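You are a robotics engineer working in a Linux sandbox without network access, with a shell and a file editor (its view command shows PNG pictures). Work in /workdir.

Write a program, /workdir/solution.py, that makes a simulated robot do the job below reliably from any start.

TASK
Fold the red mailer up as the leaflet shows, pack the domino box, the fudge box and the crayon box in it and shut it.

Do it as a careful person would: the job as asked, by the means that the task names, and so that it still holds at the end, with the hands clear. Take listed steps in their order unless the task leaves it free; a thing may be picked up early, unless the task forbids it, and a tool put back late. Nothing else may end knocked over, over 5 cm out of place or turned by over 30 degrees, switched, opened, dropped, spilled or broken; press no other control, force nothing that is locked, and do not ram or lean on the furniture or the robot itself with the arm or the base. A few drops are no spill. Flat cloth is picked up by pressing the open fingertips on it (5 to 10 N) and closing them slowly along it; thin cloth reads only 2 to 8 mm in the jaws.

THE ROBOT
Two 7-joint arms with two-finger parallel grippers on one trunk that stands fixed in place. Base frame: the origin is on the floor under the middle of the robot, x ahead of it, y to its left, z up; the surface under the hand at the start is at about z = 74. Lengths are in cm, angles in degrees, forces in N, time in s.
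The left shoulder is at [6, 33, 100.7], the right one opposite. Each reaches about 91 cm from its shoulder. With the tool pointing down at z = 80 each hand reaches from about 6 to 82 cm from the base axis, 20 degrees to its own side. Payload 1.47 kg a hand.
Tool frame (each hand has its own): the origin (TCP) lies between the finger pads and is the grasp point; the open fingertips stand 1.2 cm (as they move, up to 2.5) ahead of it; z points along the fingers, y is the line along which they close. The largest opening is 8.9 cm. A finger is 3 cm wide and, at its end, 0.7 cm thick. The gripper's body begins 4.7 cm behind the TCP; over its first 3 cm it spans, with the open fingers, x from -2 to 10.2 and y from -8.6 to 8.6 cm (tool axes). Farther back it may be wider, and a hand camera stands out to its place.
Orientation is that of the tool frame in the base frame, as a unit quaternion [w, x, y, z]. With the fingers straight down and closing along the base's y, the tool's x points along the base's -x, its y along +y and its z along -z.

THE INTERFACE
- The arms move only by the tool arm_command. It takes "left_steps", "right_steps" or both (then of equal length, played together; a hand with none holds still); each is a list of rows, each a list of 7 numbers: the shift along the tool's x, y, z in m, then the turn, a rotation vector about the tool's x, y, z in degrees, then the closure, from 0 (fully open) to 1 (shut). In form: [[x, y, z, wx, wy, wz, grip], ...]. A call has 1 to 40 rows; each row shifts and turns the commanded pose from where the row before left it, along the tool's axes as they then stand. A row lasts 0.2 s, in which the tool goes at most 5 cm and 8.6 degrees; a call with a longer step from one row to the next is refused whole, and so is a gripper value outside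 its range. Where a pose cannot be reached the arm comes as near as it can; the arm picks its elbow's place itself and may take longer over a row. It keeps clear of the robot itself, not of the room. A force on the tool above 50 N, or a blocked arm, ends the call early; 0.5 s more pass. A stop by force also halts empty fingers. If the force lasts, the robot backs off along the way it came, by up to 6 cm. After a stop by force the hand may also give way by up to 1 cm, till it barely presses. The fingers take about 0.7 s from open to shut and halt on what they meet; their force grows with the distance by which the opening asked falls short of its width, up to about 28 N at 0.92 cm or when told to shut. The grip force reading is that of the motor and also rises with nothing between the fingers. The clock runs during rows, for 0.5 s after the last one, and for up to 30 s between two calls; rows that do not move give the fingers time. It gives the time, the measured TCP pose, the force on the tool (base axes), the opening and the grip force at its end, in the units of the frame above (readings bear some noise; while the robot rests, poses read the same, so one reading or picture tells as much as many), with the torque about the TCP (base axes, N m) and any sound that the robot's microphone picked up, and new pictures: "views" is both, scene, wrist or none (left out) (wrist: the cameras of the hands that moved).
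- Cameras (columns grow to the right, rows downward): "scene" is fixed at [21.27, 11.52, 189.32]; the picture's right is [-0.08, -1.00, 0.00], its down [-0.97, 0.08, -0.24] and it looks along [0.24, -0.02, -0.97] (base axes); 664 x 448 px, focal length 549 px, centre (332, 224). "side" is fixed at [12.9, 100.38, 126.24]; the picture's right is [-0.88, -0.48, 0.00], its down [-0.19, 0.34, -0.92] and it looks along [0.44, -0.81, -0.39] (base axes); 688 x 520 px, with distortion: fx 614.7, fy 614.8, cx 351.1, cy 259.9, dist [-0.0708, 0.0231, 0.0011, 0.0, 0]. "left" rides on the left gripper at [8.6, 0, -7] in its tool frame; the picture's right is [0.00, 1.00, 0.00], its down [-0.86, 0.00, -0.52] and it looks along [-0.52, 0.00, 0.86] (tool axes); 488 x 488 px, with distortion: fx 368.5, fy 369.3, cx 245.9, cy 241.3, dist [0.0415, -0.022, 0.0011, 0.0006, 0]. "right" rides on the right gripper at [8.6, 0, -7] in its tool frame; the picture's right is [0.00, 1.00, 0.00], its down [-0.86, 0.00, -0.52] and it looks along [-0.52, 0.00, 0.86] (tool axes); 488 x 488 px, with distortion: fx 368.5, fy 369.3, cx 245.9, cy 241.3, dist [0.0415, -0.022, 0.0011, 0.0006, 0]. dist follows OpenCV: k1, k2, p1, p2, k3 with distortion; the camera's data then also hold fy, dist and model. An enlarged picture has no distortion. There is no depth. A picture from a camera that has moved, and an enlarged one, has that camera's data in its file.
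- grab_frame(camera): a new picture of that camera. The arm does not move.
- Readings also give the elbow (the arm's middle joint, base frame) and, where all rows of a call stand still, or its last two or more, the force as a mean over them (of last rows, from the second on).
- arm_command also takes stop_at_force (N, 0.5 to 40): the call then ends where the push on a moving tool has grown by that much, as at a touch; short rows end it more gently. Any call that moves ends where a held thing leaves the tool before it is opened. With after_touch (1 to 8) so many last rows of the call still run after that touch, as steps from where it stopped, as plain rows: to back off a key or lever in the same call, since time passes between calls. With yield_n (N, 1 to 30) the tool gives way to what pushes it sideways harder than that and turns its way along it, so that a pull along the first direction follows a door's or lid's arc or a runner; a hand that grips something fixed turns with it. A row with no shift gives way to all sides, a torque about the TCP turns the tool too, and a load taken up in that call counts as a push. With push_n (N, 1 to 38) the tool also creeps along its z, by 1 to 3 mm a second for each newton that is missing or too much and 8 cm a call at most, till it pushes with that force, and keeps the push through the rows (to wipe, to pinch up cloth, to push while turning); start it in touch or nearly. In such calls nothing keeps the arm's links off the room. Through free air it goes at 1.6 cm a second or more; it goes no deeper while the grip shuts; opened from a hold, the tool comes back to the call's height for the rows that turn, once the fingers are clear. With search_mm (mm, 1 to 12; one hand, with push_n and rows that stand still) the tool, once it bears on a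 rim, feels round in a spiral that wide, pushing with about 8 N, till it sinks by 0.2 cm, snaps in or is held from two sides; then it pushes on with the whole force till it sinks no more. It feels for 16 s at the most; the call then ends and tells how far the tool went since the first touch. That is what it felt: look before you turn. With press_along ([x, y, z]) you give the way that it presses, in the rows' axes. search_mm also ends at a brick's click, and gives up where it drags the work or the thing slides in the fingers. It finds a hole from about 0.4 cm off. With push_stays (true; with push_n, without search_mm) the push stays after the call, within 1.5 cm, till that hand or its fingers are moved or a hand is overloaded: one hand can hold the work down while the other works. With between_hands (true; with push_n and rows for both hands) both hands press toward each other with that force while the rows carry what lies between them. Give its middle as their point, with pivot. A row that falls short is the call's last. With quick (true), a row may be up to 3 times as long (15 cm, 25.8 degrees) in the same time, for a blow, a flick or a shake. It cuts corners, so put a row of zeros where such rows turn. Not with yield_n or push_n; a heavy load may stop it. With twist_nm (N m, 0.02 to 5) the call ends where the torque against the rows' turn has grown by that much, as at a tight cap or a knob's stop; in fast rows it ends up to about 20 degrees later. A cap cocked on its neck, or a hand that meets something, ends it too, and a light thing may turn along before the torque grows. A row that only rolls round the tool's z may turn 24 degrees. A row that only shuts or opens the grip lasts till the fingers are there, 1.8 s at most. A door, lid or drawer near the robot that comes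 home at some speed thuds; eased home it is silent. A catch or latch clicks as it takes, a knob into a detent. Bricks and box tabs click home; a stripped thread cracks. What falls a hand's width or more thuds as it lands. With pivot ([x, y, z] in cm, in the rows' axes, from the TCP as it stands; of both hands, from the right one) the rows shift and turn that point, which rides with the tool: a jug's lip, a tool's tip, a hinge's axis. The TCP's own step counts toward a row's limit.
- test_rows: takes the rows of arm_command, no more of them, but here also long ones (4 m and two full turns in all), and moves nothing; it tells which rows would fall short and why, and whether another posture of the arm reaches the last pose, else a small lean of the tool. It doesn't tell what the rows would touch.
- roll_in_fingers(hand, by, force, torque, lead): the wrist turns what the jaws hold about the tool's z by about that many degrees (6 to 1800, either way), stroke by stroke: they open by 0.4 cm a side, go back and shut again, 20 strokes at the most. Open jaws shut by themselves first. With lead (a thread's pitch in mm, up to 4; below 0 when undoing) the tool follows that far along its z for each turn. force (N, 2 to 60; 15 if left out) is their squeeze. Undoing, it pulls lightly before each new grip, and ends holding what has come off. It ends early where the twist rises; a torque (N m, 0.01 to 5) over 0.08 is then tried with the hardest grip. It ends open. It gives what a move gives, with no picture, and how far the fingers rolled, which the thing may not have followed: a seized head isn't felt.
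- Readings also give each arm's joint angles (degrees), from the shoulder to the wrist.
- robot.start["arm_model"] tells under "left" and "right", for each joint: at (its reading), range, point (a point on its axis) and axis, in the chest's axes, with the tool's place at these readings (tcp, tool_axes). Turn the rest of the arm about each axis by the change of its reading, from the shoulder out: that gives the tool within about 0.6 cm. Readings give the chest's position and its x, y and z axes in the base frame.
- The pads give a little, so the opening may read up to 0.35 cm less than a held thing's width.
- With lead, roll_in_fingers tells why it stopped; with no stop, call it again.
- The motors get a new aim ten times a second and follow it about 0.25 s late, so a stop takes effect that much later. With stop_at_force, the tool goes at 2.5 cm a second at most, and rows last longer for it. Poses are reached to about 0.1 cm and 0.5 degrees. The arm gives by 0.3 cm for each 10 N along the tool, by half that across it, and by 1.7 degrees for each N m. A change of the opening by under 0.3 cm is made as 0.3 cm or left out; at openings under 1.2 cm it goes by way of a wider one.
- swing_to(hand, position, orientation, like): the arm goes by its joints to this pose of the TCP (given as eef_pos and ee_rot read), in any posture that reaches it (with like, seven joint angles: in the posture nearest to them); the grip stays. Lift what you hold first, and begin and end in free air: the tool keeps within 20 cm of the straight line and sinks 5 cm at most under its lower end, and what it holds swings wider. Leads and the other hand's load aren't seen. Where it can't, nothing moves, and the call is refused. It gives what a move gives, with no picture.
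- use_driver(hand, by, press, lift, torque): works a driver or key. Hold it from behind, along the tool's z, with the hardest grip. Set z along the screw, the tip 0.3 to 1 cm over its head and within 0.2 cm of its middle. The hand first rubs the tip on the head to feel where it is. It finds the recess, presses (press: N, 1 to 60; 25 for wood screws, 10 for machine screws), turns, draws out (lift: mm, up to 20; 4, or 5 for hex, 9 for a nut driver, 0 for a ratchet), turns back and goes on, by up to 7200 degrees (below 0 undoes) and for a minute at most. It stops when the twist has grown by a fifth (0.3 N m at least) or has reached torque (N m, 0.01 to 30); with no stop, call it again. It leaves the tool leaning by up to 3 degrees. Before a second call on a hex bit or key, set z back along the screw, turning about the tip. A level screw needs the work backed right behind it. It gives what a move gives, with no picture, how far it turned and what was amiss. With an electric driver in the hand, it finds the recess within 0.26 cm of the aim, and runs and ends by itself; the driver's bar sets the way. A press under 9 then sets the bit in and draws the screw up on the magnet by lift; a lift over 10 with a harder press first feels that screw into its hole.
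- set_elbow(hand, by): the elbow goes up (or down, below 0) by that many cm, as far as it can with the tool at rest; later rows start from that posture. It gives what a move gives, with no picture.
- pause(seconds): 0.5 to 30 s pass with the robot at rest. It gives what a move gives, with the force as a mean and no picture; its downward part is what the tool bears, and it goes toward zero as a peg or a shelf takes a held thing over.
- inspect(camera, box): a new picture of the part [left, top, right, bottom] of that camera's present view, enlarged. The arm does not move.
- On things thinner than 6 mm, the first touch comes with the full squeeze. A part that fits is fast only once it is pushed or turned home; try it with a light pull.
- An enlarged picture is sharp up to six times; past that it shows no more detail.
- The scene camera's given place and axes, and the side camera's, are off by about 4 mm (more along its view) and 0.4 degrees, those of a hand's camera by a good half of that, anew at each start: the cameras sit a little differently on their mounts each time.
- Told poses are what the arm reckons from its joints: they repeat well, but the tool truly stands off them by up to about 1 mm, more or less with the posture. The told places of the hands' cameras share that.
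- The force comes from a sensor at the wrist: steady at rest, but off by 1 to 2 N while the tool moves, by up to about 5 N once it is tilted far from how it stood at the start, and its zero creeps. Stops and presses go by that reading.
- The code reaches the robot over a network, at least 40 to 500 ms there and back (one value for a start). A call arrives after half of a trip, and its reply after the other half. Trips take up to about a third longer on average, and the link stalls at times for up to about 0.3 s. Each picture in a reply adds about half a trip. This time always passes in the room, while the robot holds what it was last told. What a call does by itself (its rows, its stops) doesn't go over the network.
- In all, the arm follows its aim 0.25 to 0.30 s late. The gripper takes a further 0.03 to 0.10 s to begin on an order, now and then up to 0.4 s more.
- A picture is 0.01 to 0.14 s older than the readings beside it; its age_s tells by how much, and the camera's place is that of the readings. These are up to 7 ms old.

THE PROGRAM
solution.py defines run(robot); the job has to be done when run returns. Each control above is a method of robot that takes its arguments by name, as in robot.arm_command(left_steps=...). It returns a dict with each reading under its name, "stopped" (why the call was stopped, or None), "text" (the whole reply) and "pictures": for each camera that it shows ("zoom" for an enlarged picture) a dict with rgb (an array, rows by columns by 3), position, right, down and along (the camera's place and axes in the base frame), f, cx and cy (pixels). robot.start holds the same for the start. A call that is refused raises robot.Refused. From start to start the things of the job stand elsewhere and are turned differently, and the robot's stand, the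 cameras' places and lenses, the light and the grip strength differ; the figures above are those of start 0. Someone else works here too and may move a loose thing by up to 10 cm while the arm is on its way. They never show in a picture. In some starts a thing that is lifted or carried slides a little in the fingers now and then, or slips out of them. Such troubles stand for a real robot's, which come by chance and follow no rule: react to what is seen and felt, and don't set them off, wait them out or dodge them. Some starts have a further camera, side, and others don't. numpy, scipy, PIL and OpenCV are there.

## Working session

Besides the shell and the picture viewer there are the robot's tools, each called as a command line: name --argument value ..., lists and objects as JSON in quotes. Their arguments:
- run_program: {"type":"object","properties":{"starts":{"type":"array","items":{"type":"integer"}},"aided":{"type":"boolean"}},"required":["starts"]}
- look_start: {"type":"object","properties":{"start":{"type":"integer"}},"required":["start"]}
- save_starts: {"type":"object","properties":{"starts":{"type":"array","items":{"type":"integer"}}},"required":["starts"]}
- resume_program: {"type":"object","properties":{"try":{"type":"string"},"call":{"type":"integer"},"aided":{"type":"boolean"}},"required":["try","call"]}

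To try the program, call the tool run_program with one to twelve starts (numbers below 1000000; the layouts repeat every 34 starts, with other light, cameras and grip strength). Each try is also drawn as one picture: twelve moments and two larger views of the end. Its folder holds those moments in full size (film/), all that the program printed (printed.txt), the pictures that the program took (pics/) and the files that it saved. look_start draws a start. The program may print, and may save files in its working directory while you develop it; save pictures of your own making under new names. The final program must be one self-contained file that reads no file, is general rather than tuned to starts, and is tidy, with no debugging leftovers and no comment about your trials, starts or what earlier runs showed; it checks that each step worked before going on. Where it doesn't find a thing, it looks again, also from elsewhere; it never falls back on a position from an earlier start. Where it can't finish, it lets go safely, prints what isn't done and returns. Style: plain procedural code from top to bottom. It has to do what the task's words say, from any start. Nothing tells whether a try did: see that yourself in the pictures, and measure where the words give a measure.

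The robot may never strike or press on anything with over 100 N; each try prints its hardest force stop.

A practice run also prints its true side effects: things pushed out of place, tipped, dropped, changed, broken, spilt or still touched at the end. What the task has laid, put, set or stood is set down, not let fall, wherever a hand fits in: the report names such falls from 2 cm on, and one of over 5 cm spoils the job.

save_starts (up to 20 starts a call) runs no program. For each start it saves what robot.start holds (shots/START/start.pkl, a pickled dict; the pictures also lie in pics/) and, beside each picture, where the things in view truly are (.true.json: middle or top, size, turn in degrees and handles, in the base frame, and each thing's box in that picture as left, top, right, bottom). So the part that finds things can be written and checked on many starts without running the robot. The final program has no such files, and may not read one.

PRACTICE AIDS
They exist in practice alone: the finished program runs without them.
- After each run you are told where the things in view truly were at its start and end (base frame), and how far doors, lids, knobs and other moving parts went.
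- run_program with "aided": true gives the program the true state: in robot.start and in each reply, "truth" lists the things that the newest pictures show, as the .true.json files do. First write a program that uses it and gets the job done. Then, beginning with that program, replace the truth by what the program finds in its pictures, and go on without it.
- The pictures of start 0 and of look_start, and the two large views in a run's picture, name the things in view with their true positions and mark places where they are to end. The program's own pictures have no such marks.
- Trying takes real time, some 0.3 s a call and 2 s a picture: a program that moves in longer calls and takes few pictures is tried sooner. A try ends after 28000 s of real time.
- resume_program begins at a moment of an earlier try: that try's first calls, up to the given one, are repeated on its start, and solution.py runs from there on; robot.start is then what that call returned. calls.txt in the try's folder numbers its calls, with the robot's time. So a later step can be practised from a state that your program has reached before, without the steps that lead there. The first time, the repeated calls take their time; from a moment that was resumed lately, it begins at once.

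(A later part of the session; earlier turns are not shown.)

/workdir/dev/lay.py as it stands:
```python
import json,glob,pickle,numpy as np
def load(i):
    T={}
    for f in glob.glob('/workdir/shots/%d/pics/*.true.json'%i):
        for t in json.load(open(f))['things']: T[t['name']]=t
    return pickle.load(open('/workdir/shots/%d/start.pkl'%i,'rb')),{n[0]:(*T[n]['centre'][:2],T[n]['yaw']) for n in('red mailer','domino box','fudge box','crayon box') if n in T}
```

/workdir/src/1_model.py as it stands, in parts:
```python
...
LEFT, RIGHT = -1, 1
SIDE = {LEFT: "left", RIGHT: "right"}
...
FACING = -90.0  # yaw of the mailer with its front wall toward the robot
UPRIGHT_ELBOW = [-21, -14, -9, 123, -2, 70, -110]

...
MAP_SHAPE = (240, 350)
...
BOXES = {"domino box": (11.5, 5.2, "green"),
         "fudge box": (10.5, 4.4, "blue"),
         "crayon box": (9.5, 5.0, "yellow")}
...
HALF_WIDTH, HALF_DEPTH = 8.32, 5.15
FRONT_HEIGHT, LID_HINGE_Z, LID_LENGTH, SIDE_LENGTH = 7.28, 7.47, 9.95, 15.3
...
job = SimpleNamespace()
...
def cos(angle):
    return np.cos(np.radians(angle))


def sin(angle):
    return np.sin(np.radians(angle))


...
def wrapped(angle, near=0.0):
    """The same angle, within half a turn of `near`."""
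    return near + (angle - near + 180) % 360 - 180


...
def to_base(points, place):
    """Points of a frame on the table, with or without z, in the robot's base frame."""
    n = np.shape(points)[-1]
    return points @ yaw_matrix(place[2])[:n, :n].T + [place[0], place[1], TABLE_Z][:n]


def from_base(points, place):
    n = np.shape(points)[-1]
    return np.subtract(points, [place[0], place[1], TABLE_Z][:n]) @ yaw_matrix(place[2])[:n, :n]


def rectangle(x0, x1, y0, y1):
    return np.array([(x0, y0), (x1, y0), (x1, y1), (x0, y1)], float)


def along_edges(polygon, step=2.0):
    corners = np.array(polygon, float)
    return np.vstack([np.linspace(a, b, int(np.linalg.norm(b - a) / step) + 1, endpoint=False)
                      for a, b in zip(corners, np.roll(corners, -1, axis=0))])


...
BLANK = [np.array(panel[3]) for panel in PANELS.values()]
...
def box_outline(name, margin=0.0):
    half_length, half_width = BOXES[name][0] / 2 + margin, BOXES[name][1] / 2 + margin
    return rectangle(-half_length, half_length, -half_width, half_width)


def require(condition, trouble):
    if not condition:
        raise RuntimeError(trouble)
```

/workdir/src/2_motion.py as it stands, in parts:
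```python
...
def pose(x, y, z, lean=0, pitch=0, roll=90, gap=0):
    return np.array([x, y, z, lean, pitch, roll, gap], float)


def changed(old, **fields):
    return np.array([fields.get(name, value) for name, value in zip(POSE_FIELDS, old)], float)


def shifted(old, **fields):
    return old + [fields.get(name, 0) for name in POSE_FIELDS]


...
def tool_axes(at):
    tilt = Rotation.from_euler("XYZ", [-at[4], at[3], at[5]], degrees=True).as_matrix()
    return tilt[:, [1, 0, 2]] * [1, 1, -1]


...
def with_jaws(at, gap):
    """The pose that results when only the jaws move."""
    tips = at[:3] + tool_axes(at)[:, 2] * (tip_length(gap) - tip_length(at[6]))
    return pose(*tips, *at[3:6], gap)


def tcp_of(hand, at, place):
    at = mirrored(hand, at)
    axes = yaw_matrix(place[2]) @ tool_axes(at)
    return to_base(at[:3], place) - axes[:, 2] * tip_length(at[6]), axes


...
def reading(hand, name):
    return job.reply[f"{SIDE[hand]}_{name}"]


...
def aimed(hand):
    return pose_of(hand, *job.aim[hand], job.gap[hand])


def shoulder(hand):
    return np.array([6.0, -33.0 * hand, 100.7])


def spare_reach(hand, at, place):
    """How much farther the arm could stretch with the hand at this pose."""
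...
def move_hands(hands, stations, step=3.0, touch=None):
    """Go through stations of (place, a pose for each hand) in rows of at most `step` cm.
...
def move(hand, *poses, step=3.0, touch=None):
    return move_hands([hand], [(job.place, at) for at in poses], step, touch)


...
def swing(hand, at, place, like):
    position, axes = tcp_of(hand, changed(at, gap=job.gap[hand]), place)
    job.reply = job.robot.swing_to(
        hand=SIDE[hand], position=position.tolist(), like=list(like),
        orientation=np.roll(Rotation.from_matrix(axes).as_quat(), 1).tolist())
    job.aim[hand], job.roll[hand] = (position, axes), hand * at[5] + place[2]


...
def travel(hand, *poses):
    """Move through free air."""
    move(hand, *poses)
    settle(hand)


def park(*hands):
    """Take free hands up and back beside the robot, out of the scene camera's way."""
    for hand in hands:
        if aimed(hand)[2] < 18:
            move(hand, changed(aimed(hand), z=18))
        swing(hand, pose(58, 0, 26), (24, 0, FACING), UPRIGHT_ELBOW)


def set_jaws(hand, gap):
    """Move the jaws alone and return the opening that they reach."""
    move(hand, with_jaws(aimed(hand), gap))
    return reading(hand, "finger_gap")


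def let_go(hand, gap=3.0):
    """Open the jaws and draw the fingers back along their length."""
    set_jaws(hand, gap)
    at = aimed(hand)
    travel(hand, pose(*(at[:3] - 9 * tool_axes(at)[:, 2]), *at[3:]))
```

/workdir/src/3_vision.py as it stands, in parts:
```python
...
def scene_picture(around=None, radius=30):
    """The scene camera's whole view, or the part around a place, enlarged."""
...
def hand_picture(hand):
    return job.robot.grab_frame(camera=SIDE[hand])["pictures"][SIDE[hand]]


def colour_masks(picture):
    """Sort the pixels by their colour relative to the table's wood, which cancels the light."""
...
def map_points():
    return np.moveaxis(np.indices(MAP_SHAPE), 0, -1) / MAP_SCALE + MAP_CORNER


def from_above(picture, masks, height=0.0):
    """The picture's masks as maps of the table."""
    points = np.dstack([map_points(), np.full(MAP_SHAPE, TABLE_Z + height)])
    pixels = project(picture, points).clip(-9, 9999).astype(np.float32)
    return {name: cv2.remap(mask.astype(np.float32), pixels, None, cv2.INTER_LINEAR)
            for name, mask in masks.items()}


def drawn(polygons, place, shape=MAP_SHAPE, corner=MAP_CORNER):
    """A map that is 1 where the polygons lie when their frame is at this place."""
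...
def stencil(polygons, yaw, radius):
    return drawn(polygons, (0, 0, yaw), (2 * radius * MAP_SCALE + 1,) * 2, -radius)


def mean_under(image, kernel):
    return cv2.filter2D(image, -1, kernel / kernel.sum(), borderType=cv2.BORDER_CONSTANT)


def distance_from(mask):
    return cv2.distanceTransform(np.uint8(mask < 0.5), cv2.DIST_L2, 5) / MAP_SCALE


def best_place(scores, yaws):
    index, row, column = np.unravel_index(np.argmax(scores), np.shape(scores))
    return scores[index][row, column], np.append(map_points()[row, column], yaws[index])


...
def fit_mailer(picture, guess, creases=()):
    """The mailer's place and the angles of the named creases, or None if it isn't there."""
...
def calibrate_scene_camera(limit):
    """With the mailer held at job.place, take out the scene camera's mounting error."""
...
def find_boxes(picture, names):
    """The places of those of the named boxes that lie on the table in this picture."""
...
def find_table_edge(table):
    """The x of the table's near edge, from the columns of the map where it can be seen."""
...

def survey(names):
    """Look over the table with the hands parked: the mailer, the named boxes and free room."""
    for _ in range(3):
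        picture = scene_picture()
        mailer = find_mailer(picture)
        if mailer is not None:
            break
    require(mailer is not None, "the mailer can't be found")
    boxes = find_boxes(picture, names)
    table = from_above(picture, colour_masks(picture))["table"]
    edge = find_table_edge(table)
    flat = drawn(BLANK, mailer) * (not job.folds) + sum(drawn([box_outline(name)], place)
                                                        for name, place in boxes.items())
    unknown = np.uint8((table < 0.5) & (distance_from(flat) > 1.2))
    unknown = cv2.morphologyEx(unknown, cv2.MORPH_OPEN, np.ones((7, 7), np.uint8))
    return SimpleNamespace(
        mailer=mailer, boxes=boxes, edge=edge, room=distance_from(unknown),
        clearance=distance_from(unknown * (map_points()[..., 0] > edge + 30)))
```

```bash
cd /workdir && python3 - <<'E'
s=open('src/2_motion.py').read()
s=s.replace('''def tcp_of(hand, at, place):''','''def drawn_back(at, distance):
    """The pose with the fingers drawn back along their length."""
    return pose(*(at[:3] - distance * tool_axes(at)[:, 2]), *at[3:])


def tcp_of(hand, at, place):''')
s=s.replace('''    """Open the jaws and draw the fingers back along their length."""
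    set_jaws(hand, gap)
    at = aimed(hand)
    travel(hand, pose(*(at[:3] - 9 * tool_axes(at)[:, 2]), *at[3:]))
''','''    set_jaws(hand, gap)
    travel(hand, drawn_back(aimed(hand), 9))
''')
open('src/2_motion.py','w').write(s)
s=open('src/3_vision.py').read()
s=s.replace('''def survey(names):''','''def search_with_hands(names):
    """Look for boxes with the hands' cameras, from high above the table."""
    found = {}
    for hand, side, ahead in itertools.product(SIDE, (45, 20), (35, 52)):
        if len(found) < len(names):
            swing(hand, pose(side, 0, 36, pitch=-15, roll=180 if side < 30 else 140),
                  (ahead, 0, FACING), UPRIGHT_ELBOW)
            found = {**find_boxes(hand_picture(hand), names), **found}
            park(hand)
    return found


def survey(names):''')
s=s.replace('''    boxes = find_boxes(picture, names)
    table =''','''    boxes = find_boxes(picture, names)
    boxes.update(search_with_hands([name for name in names if name not in boxes]))
    table =''')
open('src/3_vision.py','w').write(s)
s=open('src/1_model.py').read()
s=s.replace('''UPRIGHT_ELBOW = ''','''ROBOT_STAND_X = 18.0
BEST_WORK_PLACE = (47.0, 0.0)
OVERHANG = 2.4  # of the front wall beyond the table's edge, to get a finger under it
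UPRIGHT_ELBOW = ''')
open('src/1_model.py','w').write(s)
E
cat > src/4_boxes.py <<'E'
# ---------------------------------------------------------------- handling the boxes

def plan_grasp(name, boxes, hands=tuple(SIDE)):
    """The plainest grasp across a box's width that is in reach and clear of the other boxes."""
    width = BOXES[name][1]
    others = np.vstack([to_base(along_edges(box_outline(other), 0.5), place)
                        for other, place in boxes.items() if other != name] + [[[0, 0]]])
    best = None
    for lean, skew, pitch, offset, hand, flip in itertools.product(
            (0, 15, 25, 35, 45, 52), (0, -12, 12, -24, 24), (0, -6, 6), (0, -2.5, 2.5),
            hands, (0, 180)):
        yaw = wrapped(boxes[name][2] + flip + skew, FACING - 70 * hand)
        wrist_turn = abs(yaw - FACING + 70 * hand)
        detour = lean / 10 + abs(skew) / 6 + abs(pitch) / 2 + abs(offset)
        cost = detour + wrist_turn / 200 + abs(boxes[name][1] + 33 * hand) / 60
        if wrist_turn > 115 or (best and cost > best.cost):
            continue
        place = np.append(to_base(np.array([offset, 0]), boxes[name]), yaw)
        z = 0.55 + 1.25 * sin(lean) + (width / 2 + 0.6) * abs(sin(pitch))
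        grip = pose(0, 0, z, lean, pitch, 90, width)
        beside = np.abs(from_base(others, place))
        gap = min([8.5, *(2 * (beside[beside[:, 0] < 2.2 + lean / 30, 1] - 1.6))])
        reach = min(spare_reach(hand, drawn_back(grip, distance), place) for distance in (0, 22))
        cost += 3 * max(0, 2 - reach)
        if (reach > 0.4 and gap > (width + 3 * abs(sin(skew))) / cos(skew) + 1.2
                and (not best or cost < best.cost)):
            best = SimpleNamespace(name=name, hand=hand, place=place, grip=grip, cost=cost,
                                   opened=with_jaws(grip, gap), upright=detour == 0)
    return best


def holds(grasp):
    return abs(reading(grasp.hand, "finger_gap") - BOXES[grasp.name][1] + 0.1) < 0.45


def pick_up(grasp, boxes):
    """Take a close look at a box and grip it. Returns the grasp made, or None if it failed."""
    name, hand = grasp.name, grasp.hand
    job.place = grasp.place
    travel(hand, drawn_back(grasp.opened, 22), drawn_back(grasp.opened, 10))
    seen = find_boxes(hand_picture(hand), [name])
    if seen and np.linalg.norm(seen[name][:2] - boxes[name][:2]) < 4:
        grasp = plan_grasp(name, {**boxes, **seen}, [hand])
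        if grasp:
            job.place = grasp.place
            move(hand, drawn_back(grasp.opened, 5))
            if not move(hand, grasp.opened, step=0.5, touch=8):
                set_jaws(hand, BOXES[name][1] - 1.2)
                if holds(grasp):
                    return grasp
            let_go(hand, grasp.opened[6])
    park(hand)
    return None


def set_down(grasp, place):
    """Carry a held box to a place on the table, just above the other boxes, and let go of it."""
    hand = grasp.hand
    move(hand, changed(aimed(hand), z=max(aimed(hand)[2], grasp.grip[2] + 2.3)), step=1)
    move_hands([hand], [(place, aimed(hand))], step=2)
    if holds(grasp):
        move(hand, with_jaws(grasp.grip, job.gap[hand]), step=0.4, touch=6)
    let_go(hand, BOXES[grasp.name][1] + 1.5)
    park(hand)


def free_spot(grasp, view, busy):
    """Where the hand can put a box so that it is out of the way and easy to take again."""
    points, hand = map_points(), grasp.hand
    others = sum((drawn([box_outline(name)], place) for name, place in view.boxes.items()
                  if name != grasp.name), np.zeros(MAP_SHAPE))
    blocked = np.float32((view.room < 2.5) | (distance_from(busy) < 1.5)
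                         | (distance_from(others) < 5))
    stretch = np.linalg.norm(points - shoulder(hand)[:2], axis=-1)
    handy = (stretch > 30) & (stretch < 63) & (points[..., 1] * hand < -12)
    score = (np.minimum(view.room, 8) - 0.3 * np.linalg.norm(points - (50, -40 * hand), axis=-1)
             - 1e3 * ~handy)
    outline = box_outline(grasp.name) + [from_base(view.boxes[grasp.name][:2], grasp.place)[0], 0]
    yaws = [FACING - 90 * hand, FACING]
    value, spot = best_place([score - 1e4 * mean_under(blocked, stencil([outline], yaw, 10))
                              for yaw in yaws], yaws)
    require(value > -500, f"there is no room to put the {grasp.name} aside")
    return spot


def put_aside(names, view, busy):
    """Move the easiest of the named boxes to a free spot."""
    grasps = [grasp for grasp in (plan_grasp(name, view.boxes) for name in names) if grasp]
    require(grasps, f"the {names[0]} is out of reach")
    grasp = min(grasps, key=lambda candidate: candidate.cost)
    free_spot(grasp, view, busy)
    grasp = pick_up(grasp, view.boxes)
    if grasp:
        set_down(grasp, free_spot(grasp, view, busy))


def work_area(place):
    """The part of the table over which the hands pass low while they fold the mailer."""
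    return drawn([rectangle(-31, 31, -14, 13), rectangle(-29, 17, 13, 31)], place)


E
cat > src/5_blank.py <<'E'
# ---------------------------------------------------------------- laying the blank ready

def plan_route(view):
    """The blank's way to the table's edge, turning where there is room, and where to fold it."""
    points = map_points()
    blocked = np.float32((view.clearance < 2.5) | (points[..., 0] < ROBOT_STAND_X))

    def nearest_free(shape, wish):
        cost = (np.linalg.norm(points - wish, axis=-1) + 1e4 * mean_under(blocked, shape)
                + 1e3 * (points[..., 0] < view.edge + 9.5))
        return points.reshape(-1, 2)[cost.argmin()]

    work_place = np.append(nearest_free(stencil(BLANK, FACING, 30), BEST_WORK_PLACE), FACING)
    start = np.append(view.mailer[:2], wrapped(view.mailer[2], FACING))
    middle = np.array([0.0, 5.0])
    yaws = np.linspace(start[2], FACING, int(abs(start[2] - FACING) / 4) + 2)
    swept = np.max([stencil([panel - middle for panel in BLANK], yaw, 26) for yaw in yaws], axis=0)
    centre = nearest_free(swept, np.clip(to_base(middle, start), (0, -10), (52, 10)))
    turn = [np.append(centre - to_base(middle, (0, 0, yaw)), yaw) for yaw in yaws]
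    end = (view.edge + HALF_DEPTH + FRONT_HEIGHT - OVERHANG, work_place[1], FACING)
    route = np.vstack([np.linspace(start, turn[0], 8), turn, np.linspace(turn[-1], end, 8)])
    return route, work_place


def plan_stroke(route):
    """The part of the route that one hold can cover, and the two fingers' poses for it.

    The fingers stand in opposite corners between an ear and a side flap. Those corners are
    alike after half a turn, which serves while the blank points away from the robot.
    """
    to_go = route[:, 2] - FACING
    if abs(to_go[0]) > 94:
        route = route[np.abs(to_go) > 84] - [0, 0, 180 * np.sign(to_go[0])]
    diagonal = -1 if route[:, 2].mean() > FACING else 1
    fingers = []
    for hand in SIDE:
        options = [pose(13.4, 6.9 * diagonal * hand, 0.02 - 0.6 * sin(lean), lean, roll=0)
                   for lean in (0, -10, -20)]
        options = [at for at in options if all(
            spare_reach(hand, shifted(at, x=2, y=2 * diagonal * hand, z=6), place) > 1
            for place in route)]
        require(options, "the mailer is out of reach")
        fingers.append(options[0])
    return route, fingers


def slide_blank(route):
    """Push the blank along the route with two fingers. Tells whether it got to the end."""
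    stroke, fingers = plan_stroke(route)

    def clear_by(out, up):
        return (job.place, *(shifted(at, x=out, y=out * np.sign(at[1]), z=up) for at in fingers))

    job.place = stroke[0]
    for hand, at in zip(SIDE, clear_by(2, 6)[1:]):
        travel(hand, at)
    seen = fit_mailer(scene_picture(route[0]), route[0])
    arrived = False
    if (seen is not None and np.all(np.abs(seen - route[0]) < (0.7, 0.7, 3))
            and not move_hands(SIDE, [clear_by(2, 0)], step=0.4, touch=6)):
        move_hands(SIDE, [clear_by(0, 0)], step=0.4)
        move_hands(SIDE, [(place, *fingers) for place in stroke], step=0.9)
        offset = job.scene_offset
        if len(stroke) == len(route) and calibrate_scene_camera(2.5):
            edge_shift = [job.scene_offset[0] - offset[0], 0, 0]
            move_hands(SIDE, [(job.place + edge_shift, *fingers)], step=0.4)
            arrived = True
        move_hands(SIDE, [clear_by(1, 0.3)], step=0.5)
    move_hands(SIDE, [clear_by(2, 6)])
    return arrived


def lay_blank_ready():
    """Make room, then bring the flat blank to the table's edge with its front wall overhanging."""
    for _ in range(14):
        park(LEFT, RIGHT)
        view = survey(list(BOXES))
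        route, job.work_place = plan_route(view)
        swept = distance_from(sum(drawn(BLANK, place) for place in route)) < 2
        busy = np.float32(swept) + work_area(job.work_place)
        in_the_way = [name for name, place in view.boxes.items()
                      if (drawn([box_outline(name)], place) * busy).any()]
        if in_the_way:
            put_aside(in_the_way, view, busy)
        elif slide_blank(route):
            return
    require(False, "the blank doesn't get to the table's edge")


E
cat > dev/ptest.py <<'E'
import sys,time,pickle;sys.path.insert(0,'dev')
from lay import load
for f in('1_model','2_motion','3_vision','4_boxes','5_blank'): exec(open('src/%s.py'%f).read())
np.set_printoptions(precision=0,suppress=True,linewidth=200)
ims=[]
EDGE={13:39.5,17:25}
for i in range(34):
    d,T=load(i);p=d['pictures']['scene'];job.folds={}
    t=from_above(p,colour_masks(p))['table']
    edge=EDGE.get(i) or find_table_edge(t)
    P=map_points();solid=cv2.morphologyEx(t,cv2.MORPH_OPEN,np.ones((8,8),np.uint8))>.5
    solid&=(P[...,0]>edge)&(P[...,0]<edge+66)
    y0=P[...,1][solid].min()
    unknown=np.uint8((t<.5)&(P[...,0]>edge+43)&(P[...,1]>-5)&(distance_from(drawn(BLANK,T['r'])+sum(drawn([box_outline(n)],T[n[0]]) for n in BOXES))>2))
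    unknown=cv2.morphologyEx(unknown,cv2.MORPH_OPEN,np.ones((7,7),np.uint8))|(P[...,0]<edge)|(P[...,0]>edge+70)|(P[...,1]<y0)|(P[...,1]>y0+120)
    view=SimpleNamespace(mailer=np.array(T['r']),boxes={n:np.array(T[n[0]]) for n in BOXES},edge=edge,room=distance_from(unknown),clearance=distance_from(unknown*(P[...,0]>edge+30)))
    route,work=plan_route(view)
    swept = distance_from(sum(drawn(BLANK, place) for place in route)) < 2
    busy = np.float32(swept) + work_area(work)
    out=['%d e%.0f r%.0f'%(i,edge,y0),work[:2]]
    im=np.dstack([(1-unknown)*.5+.15*(busy>0)]*3);im[drawn(BLANK,route[0])>0]=(0,0,.8);im[drawn(BLANK,work)>0]*=(1,.7,1.3)
    try:
        s,f=plan_stroke(route);out.append('L%d,%d'%(f[0][3],f[1][3]))
        if len(s)<len(route): s,f=plan_stroke(route[len(s)-1:]);out.append('L%d,%d'%(f[0][3],f[1][3]))
    except RuntimeError as e: out.append(e)
    for n,c in zip(BOXES,((0,1,0),(1,0,0),(0,1,1))):
        g=plan_grasp(n,view.boxes);im[drawn([box_outline(n)],view.boxes[n])>0]=np.array(c)*.5
        if g is None: out.append(n+' UNREACHABLE');continue
        way=(drawn([box_outline(n)],view.boxes[n])*busy).any()
        if way or not g.upright:
            try: s=free_spot(g,view,busy);view.boxes[n]=s
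            except RuntimeError as e: s=e
            out.append('%s%s h%d l%d p%d c%.1f %s'%(n[0],'W'*int(way),g.hand,g.grip[3],g.grip[4],g.cost,s))
        im[drawn([box_outline(n)],view.boxes[n])>0]=c
    print(*out)
    ims.append(cv2.resize(np.uint8(im[::-1,::-1].clip(0,1)*255),None,fx=.65,fy=.65,interpolation=cv2.INTER_AREA))
ims+=[ims[0]*0]*9
cv2.imwrite('tmp/m.png',np.vstack([np.hstack(ims[i*7:i*7+7]) for i in range(5)]))
E
python3 dev/ptest.py
```

```text
0 e24 r-54 [47.  0.] L0,0 L0,0 dW h1 l0 p0 c0.1 [ 50. -40. -90.] cW h1 l0 p0 c0.4 [ 60. -40. -90.]
1 e24 r-54 [47.  0.] L0,0 dW h1 l0 p0 c0.2 [  50.  -40. -180.] fW h-1 l0 p0 c0.2 [ 50.  40. -90.] cW h1 l0 p0 c0.5 [ 37. -40. -90.]
2 e38 r-47 [48.  0.] L0,0 dW h1 l0 p0 c0.2 [  50.  -40. -180.] fW h-1 l15 p0 c1.8 [50. 41.  0.] c h1 l15 p0 c1.9 [ 64. -40. -90.]
3 e39 r-43 [48.  0.] L0,0 dW h1 l0 p0 c0.6 [  50.  -36. -180.] cW h1 l35 p0 c4.7 [  66.  -36. -180.]
4 e29 r-58 [41.  0.] L0,0 L0,0 fW h-1 l0 p0 c0.4 [ 50.  40. -90.] cW h1 l0 p0 c0.4 [ 49. -40. -90.]
5 e34 r-48 [47.  0.] L0,0 L0,0 dW h1 l0 p0 c0.3 [  50.  -40. -180.] fW h-1 l0 p0 c0.5 [50. 40.  0.] cW h1 l15 p0 c1.9 [ 64. -40. -90.]
6 e30 r-48 [47.  0.] L0,0 dW h1 l0 p0 c0.3 [  50.  -40. -180.] cW h1 l15 p0 c2.0 [ 64. -40. -90.]
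7 e39 r-64 [48.  0.] L0,0 fW h-1 l15 p0 c1.9 [50. 40.  0.]
8 e29 r-49 [47.  0.] L0,0 dW h1 l0 p0 c0.3 [ 50. -40. -90.] cW h1 l0 p0 c0.3 [ 60. -40. -90.]
9 e35 r-58 [47.  0.] L0,0 d h1 l15 p0 c1.9 [  50.  -40. -180.] fW h-1 l0 p0 c0.1 [ 50.  40. -90.] c h1 l0 p-6 c3.5 [  50.  -50. -180.]
10 e39 r-54 [49.  0.] L0,0 d h1 l15 p0 c1.6 [  50.  -40. -180.] fW h-1 l0 p0 c0.4 [50. 40.  0.] c h1 l52 p-6 c14.0 [ 64. -40. -90.]
11 e39 r-48 [48.  0.] L0,0 dW h1 l0 p0 c0.4 [ 50. -40. -90.] fW h-1 l0 p0 c0.1 [49. 44.  0.] cW h1 l15 p0 c2.1 [ 60. -40. -90.]
12 e30 r-48 [47.  0.] L0,0 dW h1 l0 p0 c0.5 [ 50. -40. -90.]
13 e40 r-59 [49.  0.] L0,0 dW h1 l0 p0 c0.2 [  50.  -40. -180.] fW h-1 l15 p0 c1.9 [ 50.  40. -90.] c h1 l25 p0 c4.9 [  50.  -50. -180.]
14 e35 r-48 [47.  0.] L0,0 dW h1 l0 p0 c0.6 [  50.  -40. -180.] fW h-1 l0 p0 c0.2 [50. 44.  0.] cW h1 l15 p0 c2.0 [ 64. -40. -90.]
15 e25 r-48 [47.  0.] L0,0 dW h1 l0 p0 c0.5 [  50.  -40. -180.] cW h1 l0 p0 c0.3 [ 37. -40. -90.]
16 e29 r-44 [47.  0.] L0,0 dW h1 l0 p0 c0.5 [  50.  -36. -180.] fW h-1 l0 p0 c0.4 [ 51.  42. -90.] cW h1 l0 p0 c0.3 [ 64. -36. -90.]
17 e25 r-58 [47.  0.] L0,0 L0,0 fW h-1 l0 p0 c0.1 [ 50.  40. -90.] cW h1 l15 p0 c2.1 [  50.  -45. -180.]
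18 e26 r-42 [47.  0.] L0,0 L0,0 dW h1 l0 p0 c0.7 [  50.  -35. -180.] cW h1 l0 p0 c0.7 [ 64. -35. -90.]
19 e30 r-42 [47.  0.] L0,0 dW h1 l0 p0 c0.3 [  50.  -35. -180.] cW h1 l0 p6 c3.7 [ 64. -35. -90.]
20 e30 r-49 [47.  0.] L0,0 dW h1 l0 p0 c0.4 [ 50. -40. -90.] cW h1 l0 p0 c0.4 [ 60. -40. -90.]
21 e34 r-48 [47.  0.] L-10,0 dW h1 l0 p0 c0.6 [  50.  -40. -180.]
22 e30 r-48 [42.  0.] L0,0 L0,0 dW h1 l0 p0 c0.6 [ 50. -40. -90.] cW h1 l0 p0 c0.3 [ 40. -40. -90.]
23 e30 r-42 [47.  0.] L0,0 dW h1 l0 p0 c0.8 [  50.  -35. -180.] cW h-1 l0 p0 c0.6 [48. 58.  0.]
24 e30 r-44 [47.  0.] L0,0 dW h1 l0 p0 c0.3 [  50.  -36. -180.] cW h-1 l35 p0 c4.7 [40. 38.  0.]
25 e40 r-52 [50.  0.] L0,0 dW h1 l0 p0 c0.4 [ 50. -40. -90.] c h1 l45 p0 c5.0 [ 60. -40. -90.]
26 e34 r-54 [47.  0.] L-10,0 L0,0 dW h1 l0 p0 c0.1 [ 50. -40. -90.] cW h1 l25 p0 c2.9 [ 60. -40. -90.]
27 e35 r-52 [47.  0.] L0,0 dW h1 l0 p0 c0.1 [ 50. -40. -90.] cW h1 l15 p0 c1.8 [ 60. -40. -90.]
28 e30 r-42 [47.  0.] L0,0 dW h1 l0 p0 c0.4 [  50.  -35. -180.] cW h1 l0 p0 c0.4 [ 64. -35. -90.]
29 e29 r-48 [47.  0.] L0,0 dW h1 l0 p0 c0.2 [  50.  -40. -180.] cW h1 l45 p0 c9.0 [ 37. -40. -90.]
30 e35 r-53 [47.  0.] L0,0 dW h1 l0 p0 c0.4 [  50.  -40. -180.] cW h1 l15 p0 c2.2 [ 64. -40. -90.]
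31 e26 r-55 [47. -2.] L0,0 dW h1 l0 p0 c0.3 [  50.  -46. -180.] fW h-1 l0 p0 c0.3 [ 50.  40. -90.] cW h1 l0 p0 c0.2 [  50.  -36. -180.]
32 e34 r-47 [47.  0.] L0,0 dW h1 l0 p0 c0.2 [  50.  -40. -180.] cW h1 l15 p0 c2.0 [ 64. -40. -90.]
33 e31 r-58 [47.  0.] L0,0 cW h1 l0 p0 c0.4 [ 44. -40. -90.]
```

View /workdir/tmp/m.png

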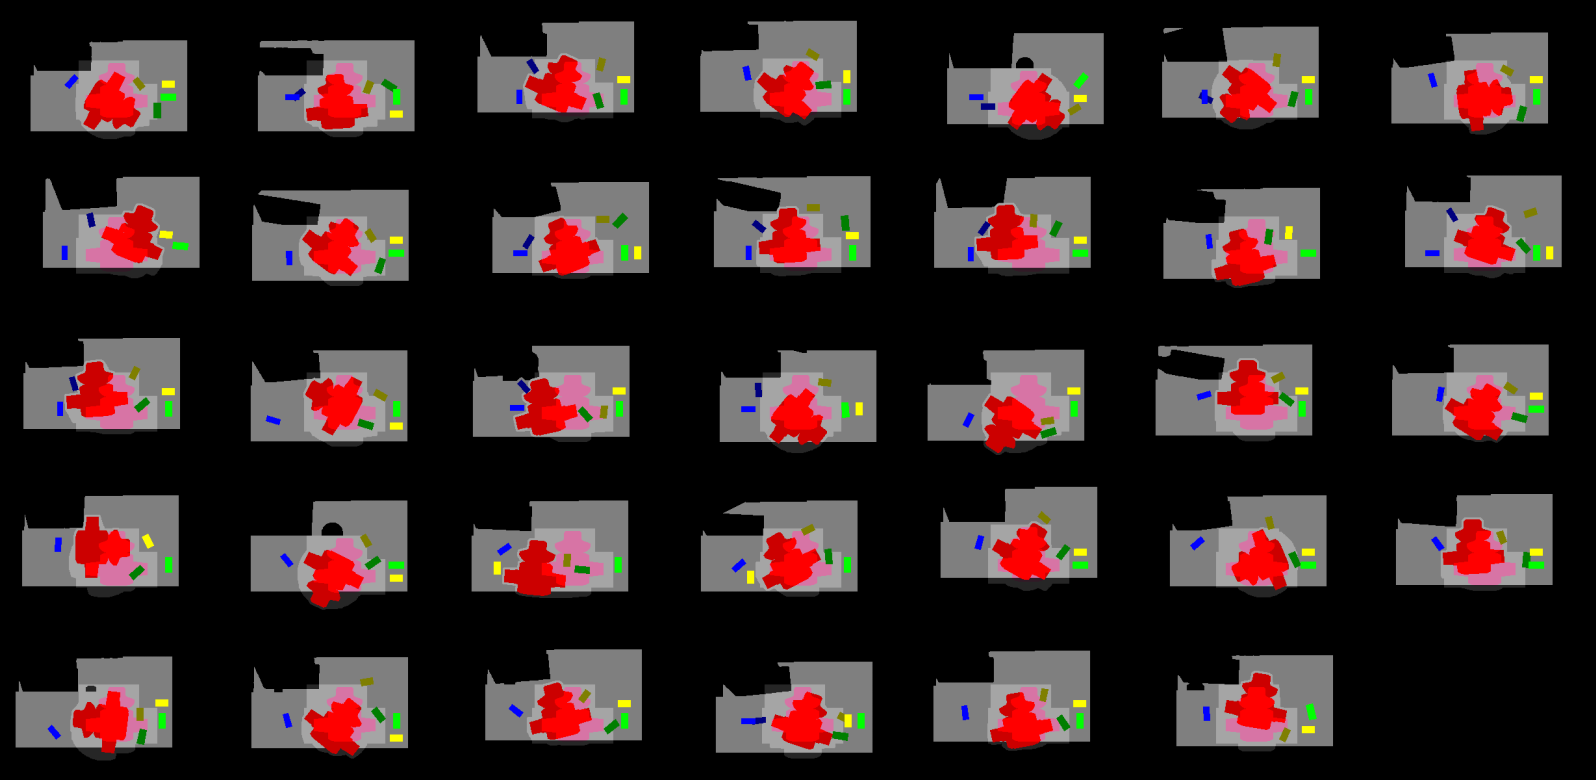

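```bash
cd /workdir && cut -c1-170 runs/036*/printed.txt | head -34; cut -c1-190 runs/037*/printed.txt | head -30;  cut -c1-170 runs/041*/printed.txt | tail -22
```

```text
82 45 |l [ 2.6  0.9 12.2] g0.3 F[ 0.3 -0.2  1.3][-102  -28  149  107  -27   75 -126] M[ 2.6 -0.   6. ] 0 t44 lbe90
83 0 |l [8.  1.  0.9] g0.3 F[ 0.3 -1.5  4. ]  F92
84 pre |r [28.1  0.3  2.4] g4.6 F[ 0.7 -0.5  0.7][  -4    4   17  153  -25   10 -143]  
85 90 |r [12.   0.2 12.6] g4.6 F[ 0.7  0.1 -0.1]  rO85 rT6 rI6
86 flat |r [7.  0.2 8. ] g5.4 F[ 0.2 -0.4  3.1]  rfe90 rbe90 rO90 rT68 rI26
88 crease [6.7 0.7 1.3] g3.76 G0 [ 0.6 -3.8 18.9] [90.3, 95.9, 62.2, 91.0, 88.8]
90 pinch [8.2 0.7 3.6] g0.91 G18 [1.  1.7 2.7] [90.0, 69.9, 110.1, None, 88.8]
   >> 91 ['heard: click']
91 slide [8.  0.9 2.3] g0.97 G11 [ 3.2 -1.3 15.4] [90.2, 85.4, 95.0, None, 88.8]
94 out [ 8.1 -1.5 10.9] g3.00 G0 [0.7 0.1 0.6] [89.6, 85.1, 94.3, 91.1, 88.8]
96 press [ 7.6 -0.   7.9] g0.00 G21 [ 3.5 -4.7 13.8] [90.3, 88.5, 91.0, None, 88.8]
CK j 97
100 pinched |l [8.  0.9 0.9] g0.3 F[-0.7 -0.9  4.7] |r [8.1 0.3 3.3] g1.0 F[ 0.7 -1.7  5.1]  rT89 rI92
103  |l [26.1 -2.  19.9] g4.3 F[ 0.3 -0.8 -0.2][-135   39  140  148  -33   53 -153] |r [8.1 0.3 3.3] g1.0 F[0.3 0.3 3.6][  10   18   30  130  -40   28 -107]  lfe88 lbe85
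104 45 |r [ 1.5  0.3 13.6] g1.0 F[ 1.3 -0.3  1.7][  43   45   26   72  -47  102 -112] M[-2.4  0.1  5.8] 0 t42 
105 0 |r [8.2 0.4 3.4] g1.0 F[ 4.4 -3.2 16.8] M[0.1 0.2 0.3] 0 t2 F91
106 pre |l [28.1  0.3  2.3] g4.3 F[ 0.4 -0.6 -0.6][ -66    4   60  156  -19    8 -167] M[-0.1  0.1  0.3] 0 t2 
107 90 |l [12.1  0.3 12.5] g4.6 F[ 0.6 -0.7 -0.1] M[-0.1  0.1  0.3] 0 t2 lT6 lI6
108 flat |l [7.  0.3 7.8] g5.3 F[ 0.6 -0.9  1.7] M[-0.1  0.1  0.3] 0 t2 lfe90 lbe90 lO90 lT88 lI10
110 crease [7.3 0.8 1.3] g3.80 G0 [ 6.3 -7.6 26.7] [90.4, 98.9, 61.7, 90.5, None]
112 pinch [8.  0.8 3.6] g1.63 G19 [-2.6 -0.7  2.1] [89.4, 75.3, 96.6, None, None]
   >> 113 ['heard: click']
113 slide [8.2 1.1 1.9] g0.97 G11 [ 3.5 -2.  13.6] [90.0, 80.3, 100.0, None, None]
116 out [ 8.2 -1.4 10.4] g2.96 G0 [ 0.2 -0.4  0.1] [89.7, 80.9, 98.5, None, None]
118 press [7.7 0.3 7.8] g0.00 G20 [  6.4 -10.2  25.8] [90.4, 94.3, 85.1, None, None]
   >> 119 ['stopped in row 1 (left hand): the held thing left the tool; the commanded pose is now the measured one']
120  |l [ 7.6 -0.  10. ] g0.0 F[ 0.1 -0.5 -0.1] |r [8.  0.3 3.3] g1.0 F[ 0.4 -0.6  0.5] M[-0.1  0.1  0.3] 0 t2 rT93 rI88 lT94 lI85
CK k 120
123 free |l [22.  0. 14.] g4.5 F[ 0.5 -1.2 -0.2] |r [ 8.4 -2.  12. ] g3.0 F[ 0.3 -0.1  0. ] M[ 0.   0.1 -0. ] -1 t0 B89 rT92
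128 down |l [22.  -0.5 14. ] g4.5 F[ 0.5 -1.  -0.4] |r [ 2.3 -5.1  5.3] g0.3 F[ 2.2 -1.8  6.3] M[0.1 0.3 0.2] 0 t2 
129 behind |l [12.3 10.5 11.2] g5.1 F[ 0.9 -1.5 -0.2][-70  70  74 117  -2  45 -98] M[0.  0.  0.2] 0 t2 
130 90 |l [ 7.8  3.  11.1] g5.1 F[ 2.7 -0.6 -0.5] |r [ 2.2 -5.4  5.2] g0.3 F[ 2.8 -2.3  6.7] M[0.  0.  0.4] 0 t4 lW93
131 160 |l [ 3.4  4.7 11.1] g2.4 F[ 2.  -2.2 -0.2] |r [ 2.2 -5.3  5.3] g0.3 F[ 1.7 -0.5  5.7] M[-0.   0.1  0.1] -1 t1 F89 L-2 lW158
132 shut |l [ 3.4  5.  11.1] g0.9 F[ 3.3 -1.7  0.2] |r [ 2.2 -5.3  5.3] g0.3 F[ 2.1 -0.7  6.2] M[-0.   0.1  0.1] -1 t1 lW172
134 rel |l [17.9  3.1 11.1] g4.9 F[ 1.1 -1.5 -0.2] |r [ 2.2 -5.3  5.3] g0.3 F[ 1.7 -0.8  5.9] M[-0.   0.1  0.2] -1 t1 lW90
142 front |l [ 2.8 -5.2  3.9] g0.3 F[ 1.  -1.4  4.7][-111   -9  147  138    9   34  117] |r [22.5  0.2 13.5] g4.6 F[ 0.4 -0.4 -0.4][  -1   -1    0  140   59   59 -130]  F90
143 behind |r [12.8 10.7 11.2] g4.9 F[ 0.9  0.2 -0.2][  -1   28    6  116   79   66 -141]  
144 90 |l [ 2.9 -5.1  3.9] g0.3 F[ 0.8 -1.7  4.9] |r [ 8.2  3.2 11.3] g4.9 F[ 2.5  0.8 -0.5] M[0.  0.  0.2] 0 t1 F91 rW87
145 160 |l [ 2.9 -5.1  3.9] g0.3 F[ 0.5 -0.7  4.5] |r [ 3.8  5.  11.4] g2.5 F[ 2.2 -0.8 -0.2]  F90 L-3 rW155
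146 shut |l [ 2.9 -5.1  3.9] g0.3 F[ 0.7 -0.2  4.5] |r [ 3.7  5.1 11.5] g0.8 F[ 1.  -1.4  0.8]  L0 rW172
148 rel |l [ 2.9 -5.1  3.9] g0.3 F[ 0.5 -1.5  6.8] |r [18.3  3.2 10.9] g5.0 F[ 0.8  0.  -0.5]  
CK m 148
151 tuck |l [ 2.9 -5.2  3.9] g0.3 F[ 0.3 -0.9  4.9][-111   -9  147  138    9   34  117] |r [ 3.7  5.1 21.1] g0.3 F[-0.4  0.2 -0.2][ 12   8  19 113  28  48 -76]  T1 rW90
152 back |l [ 3.  -5.1  3.9] g0.3 F[ 0.8 -0.5  4. ] |r [ 3.6 14.2 12.1] g0.3 F[ 3.4 -0.6  2.5]  B87 L-80 T103
154 ret |l [ 3.  -5.1  3.9] g0.3 F[ 1.3 -0.4  4.1] |r [ 3.6 12.1 17.4] g0.3 F[ 1.2 -1.  -0.2]  B89 L-50 T62
156 rel |l [ 3.  -5.2  3.9] g0.3 F[ 0.7 -0.5  4.3] |r [ 3.9 10.4 25.7] g4.0 F[ 0.6 -0.3 -0.5]  T52
CK n 157
[ 29.9  26.   28.6   0.5  -0.1 121.4   5. ]
199 brace |l [ 7.9 -1.   8. ] g0.0 F[ 1.4 -5.2 12.7][ 12  24 -19 134  80  82 -68] |r [22. 10. 28.] g5.0 F[ 0.  -0.2 -0.1][ 18   8   1  94   0  78 -71]  
200 behind |l [ 7.9 -1.   8. ] g0.0 F[ 1.5 -4.9 12.6][ 12  24 -19 134  80  82 -68] |r [ 0.9 15.9 18.7] g5.0 F[ 0.3 -0.2  0.1][ 28  25   6  94   4  41 -61]  rT90
202 [-20  60] |l [ 7.9 -1.   8. ] g0.0 F[ 1.7 -4.6 12.7] |r [ 1.   9.2 20.8] g5.0 F[0.3 0.3 0. ]  B90 L-17 T56
204 [ 0 72] |l [ 7.9 -1.   8. ] g0.0 F[ 1.4 -4.4 12.4] |r [ 0.9  4.5 19.7] g5.0 F[0.5 0.  1.1]  L2 T69
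206 [25 95] |l [ 7.9 -1.   8. ] g0.0 F[ 1.5 -4.7 12.7] |r [ 1.  -0.2 14.9] g5.0 F[ 1.5 -1.8  2. ]  L32 T86
208 [ 40 116] |l [ 7.9 -0.9  8. ] g0.0 F[ 1.3 -4.  12.4] |r [ 1.  -0.7 11.9] g5.1 F[ 2.1 -3.6  3.3]  L49 T110
210 [ 50 116] |l [ 7.9 -0.9  8. ] g0.0 F[ 1.1 -3.7 12.3] |r [ 0.9 -1.4 10.9] g5.0 F[ 0.1 -3.   2.4]  L58
212 [ 60 116] |l [ 7.9 -0.9  8. ] g0.0 F[ 0.9 -3.4 12.2] |r [ 0.9 -1.8  9.7] g5.0 F[ 0.3 -2.7  2.4] M[-0.   0.1 -0. ] 1 t0 L68
213 66 |l [ 7.9 -0.9  8. ] g0.0 F[ 1.2 -3.6 12.4] |r [-0.  -3.3  9.3] g6.0 F[ 0.3  0.4 -0.1] M[-0.   0.1 -0. ] 1 t0 L67 T105
214 75 |l [ 7.9 -0.9  8. ] g0.0 F[ 1.  -3.4 12.4] |r [-0.  -3.5  8.6] g6.1 F[0.8 0.  3.1] M[-0.   0.1 -0. ] 1 t0 L73 T102
215 85 |l [ 7.9 -0.9  8. ] g0.0 F[ 1.  -3.2 12.2] |r [-0.  -3.8  7.5] g6.0 F[-0.1 -0.5  2.3] M[-0.   0.1 -0. ] 1 t0 L84 T95
216 90 |l [ 7.9 -0.9  8. ] g0.0 F[ 1.  -3.3 12.3] |r [-0.1 -3.8  6.9] g6.0 F[-0.3 -0.1  2.2] M[-0.   0.1 -0. ] 1 t0 L89 T91
217 92 |l [ 7.9 -0.9  8. ] g0.0 F[ 1.  -3.  12.1] |r [-0.  -3.8  6.8] g6.1 F[-0.   0.1  2.3] M[-0.   0.1 -0. ] 1 t0 L90 T89
220 end |l [ 7.9 -1.1 12.4] g0.0 F[ 1.2 -1.5 -0.2] |r [ 0.  -3.7 12.6] g6.0 F[0.3 0.3 0.2] M[-0.1  0.1 -0. ] 1 t0 
{'F': 89.4, 'L': 90.4, 'T': 89.2, 'rfe': 89.5, 'lbe': 89.5, 'rT': 90.5, 'lO': 89.6, 'lT': 93.5, 'lI': 85.9, 'rW': 89.9, 'lW': 89.9}
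CK p 222
```

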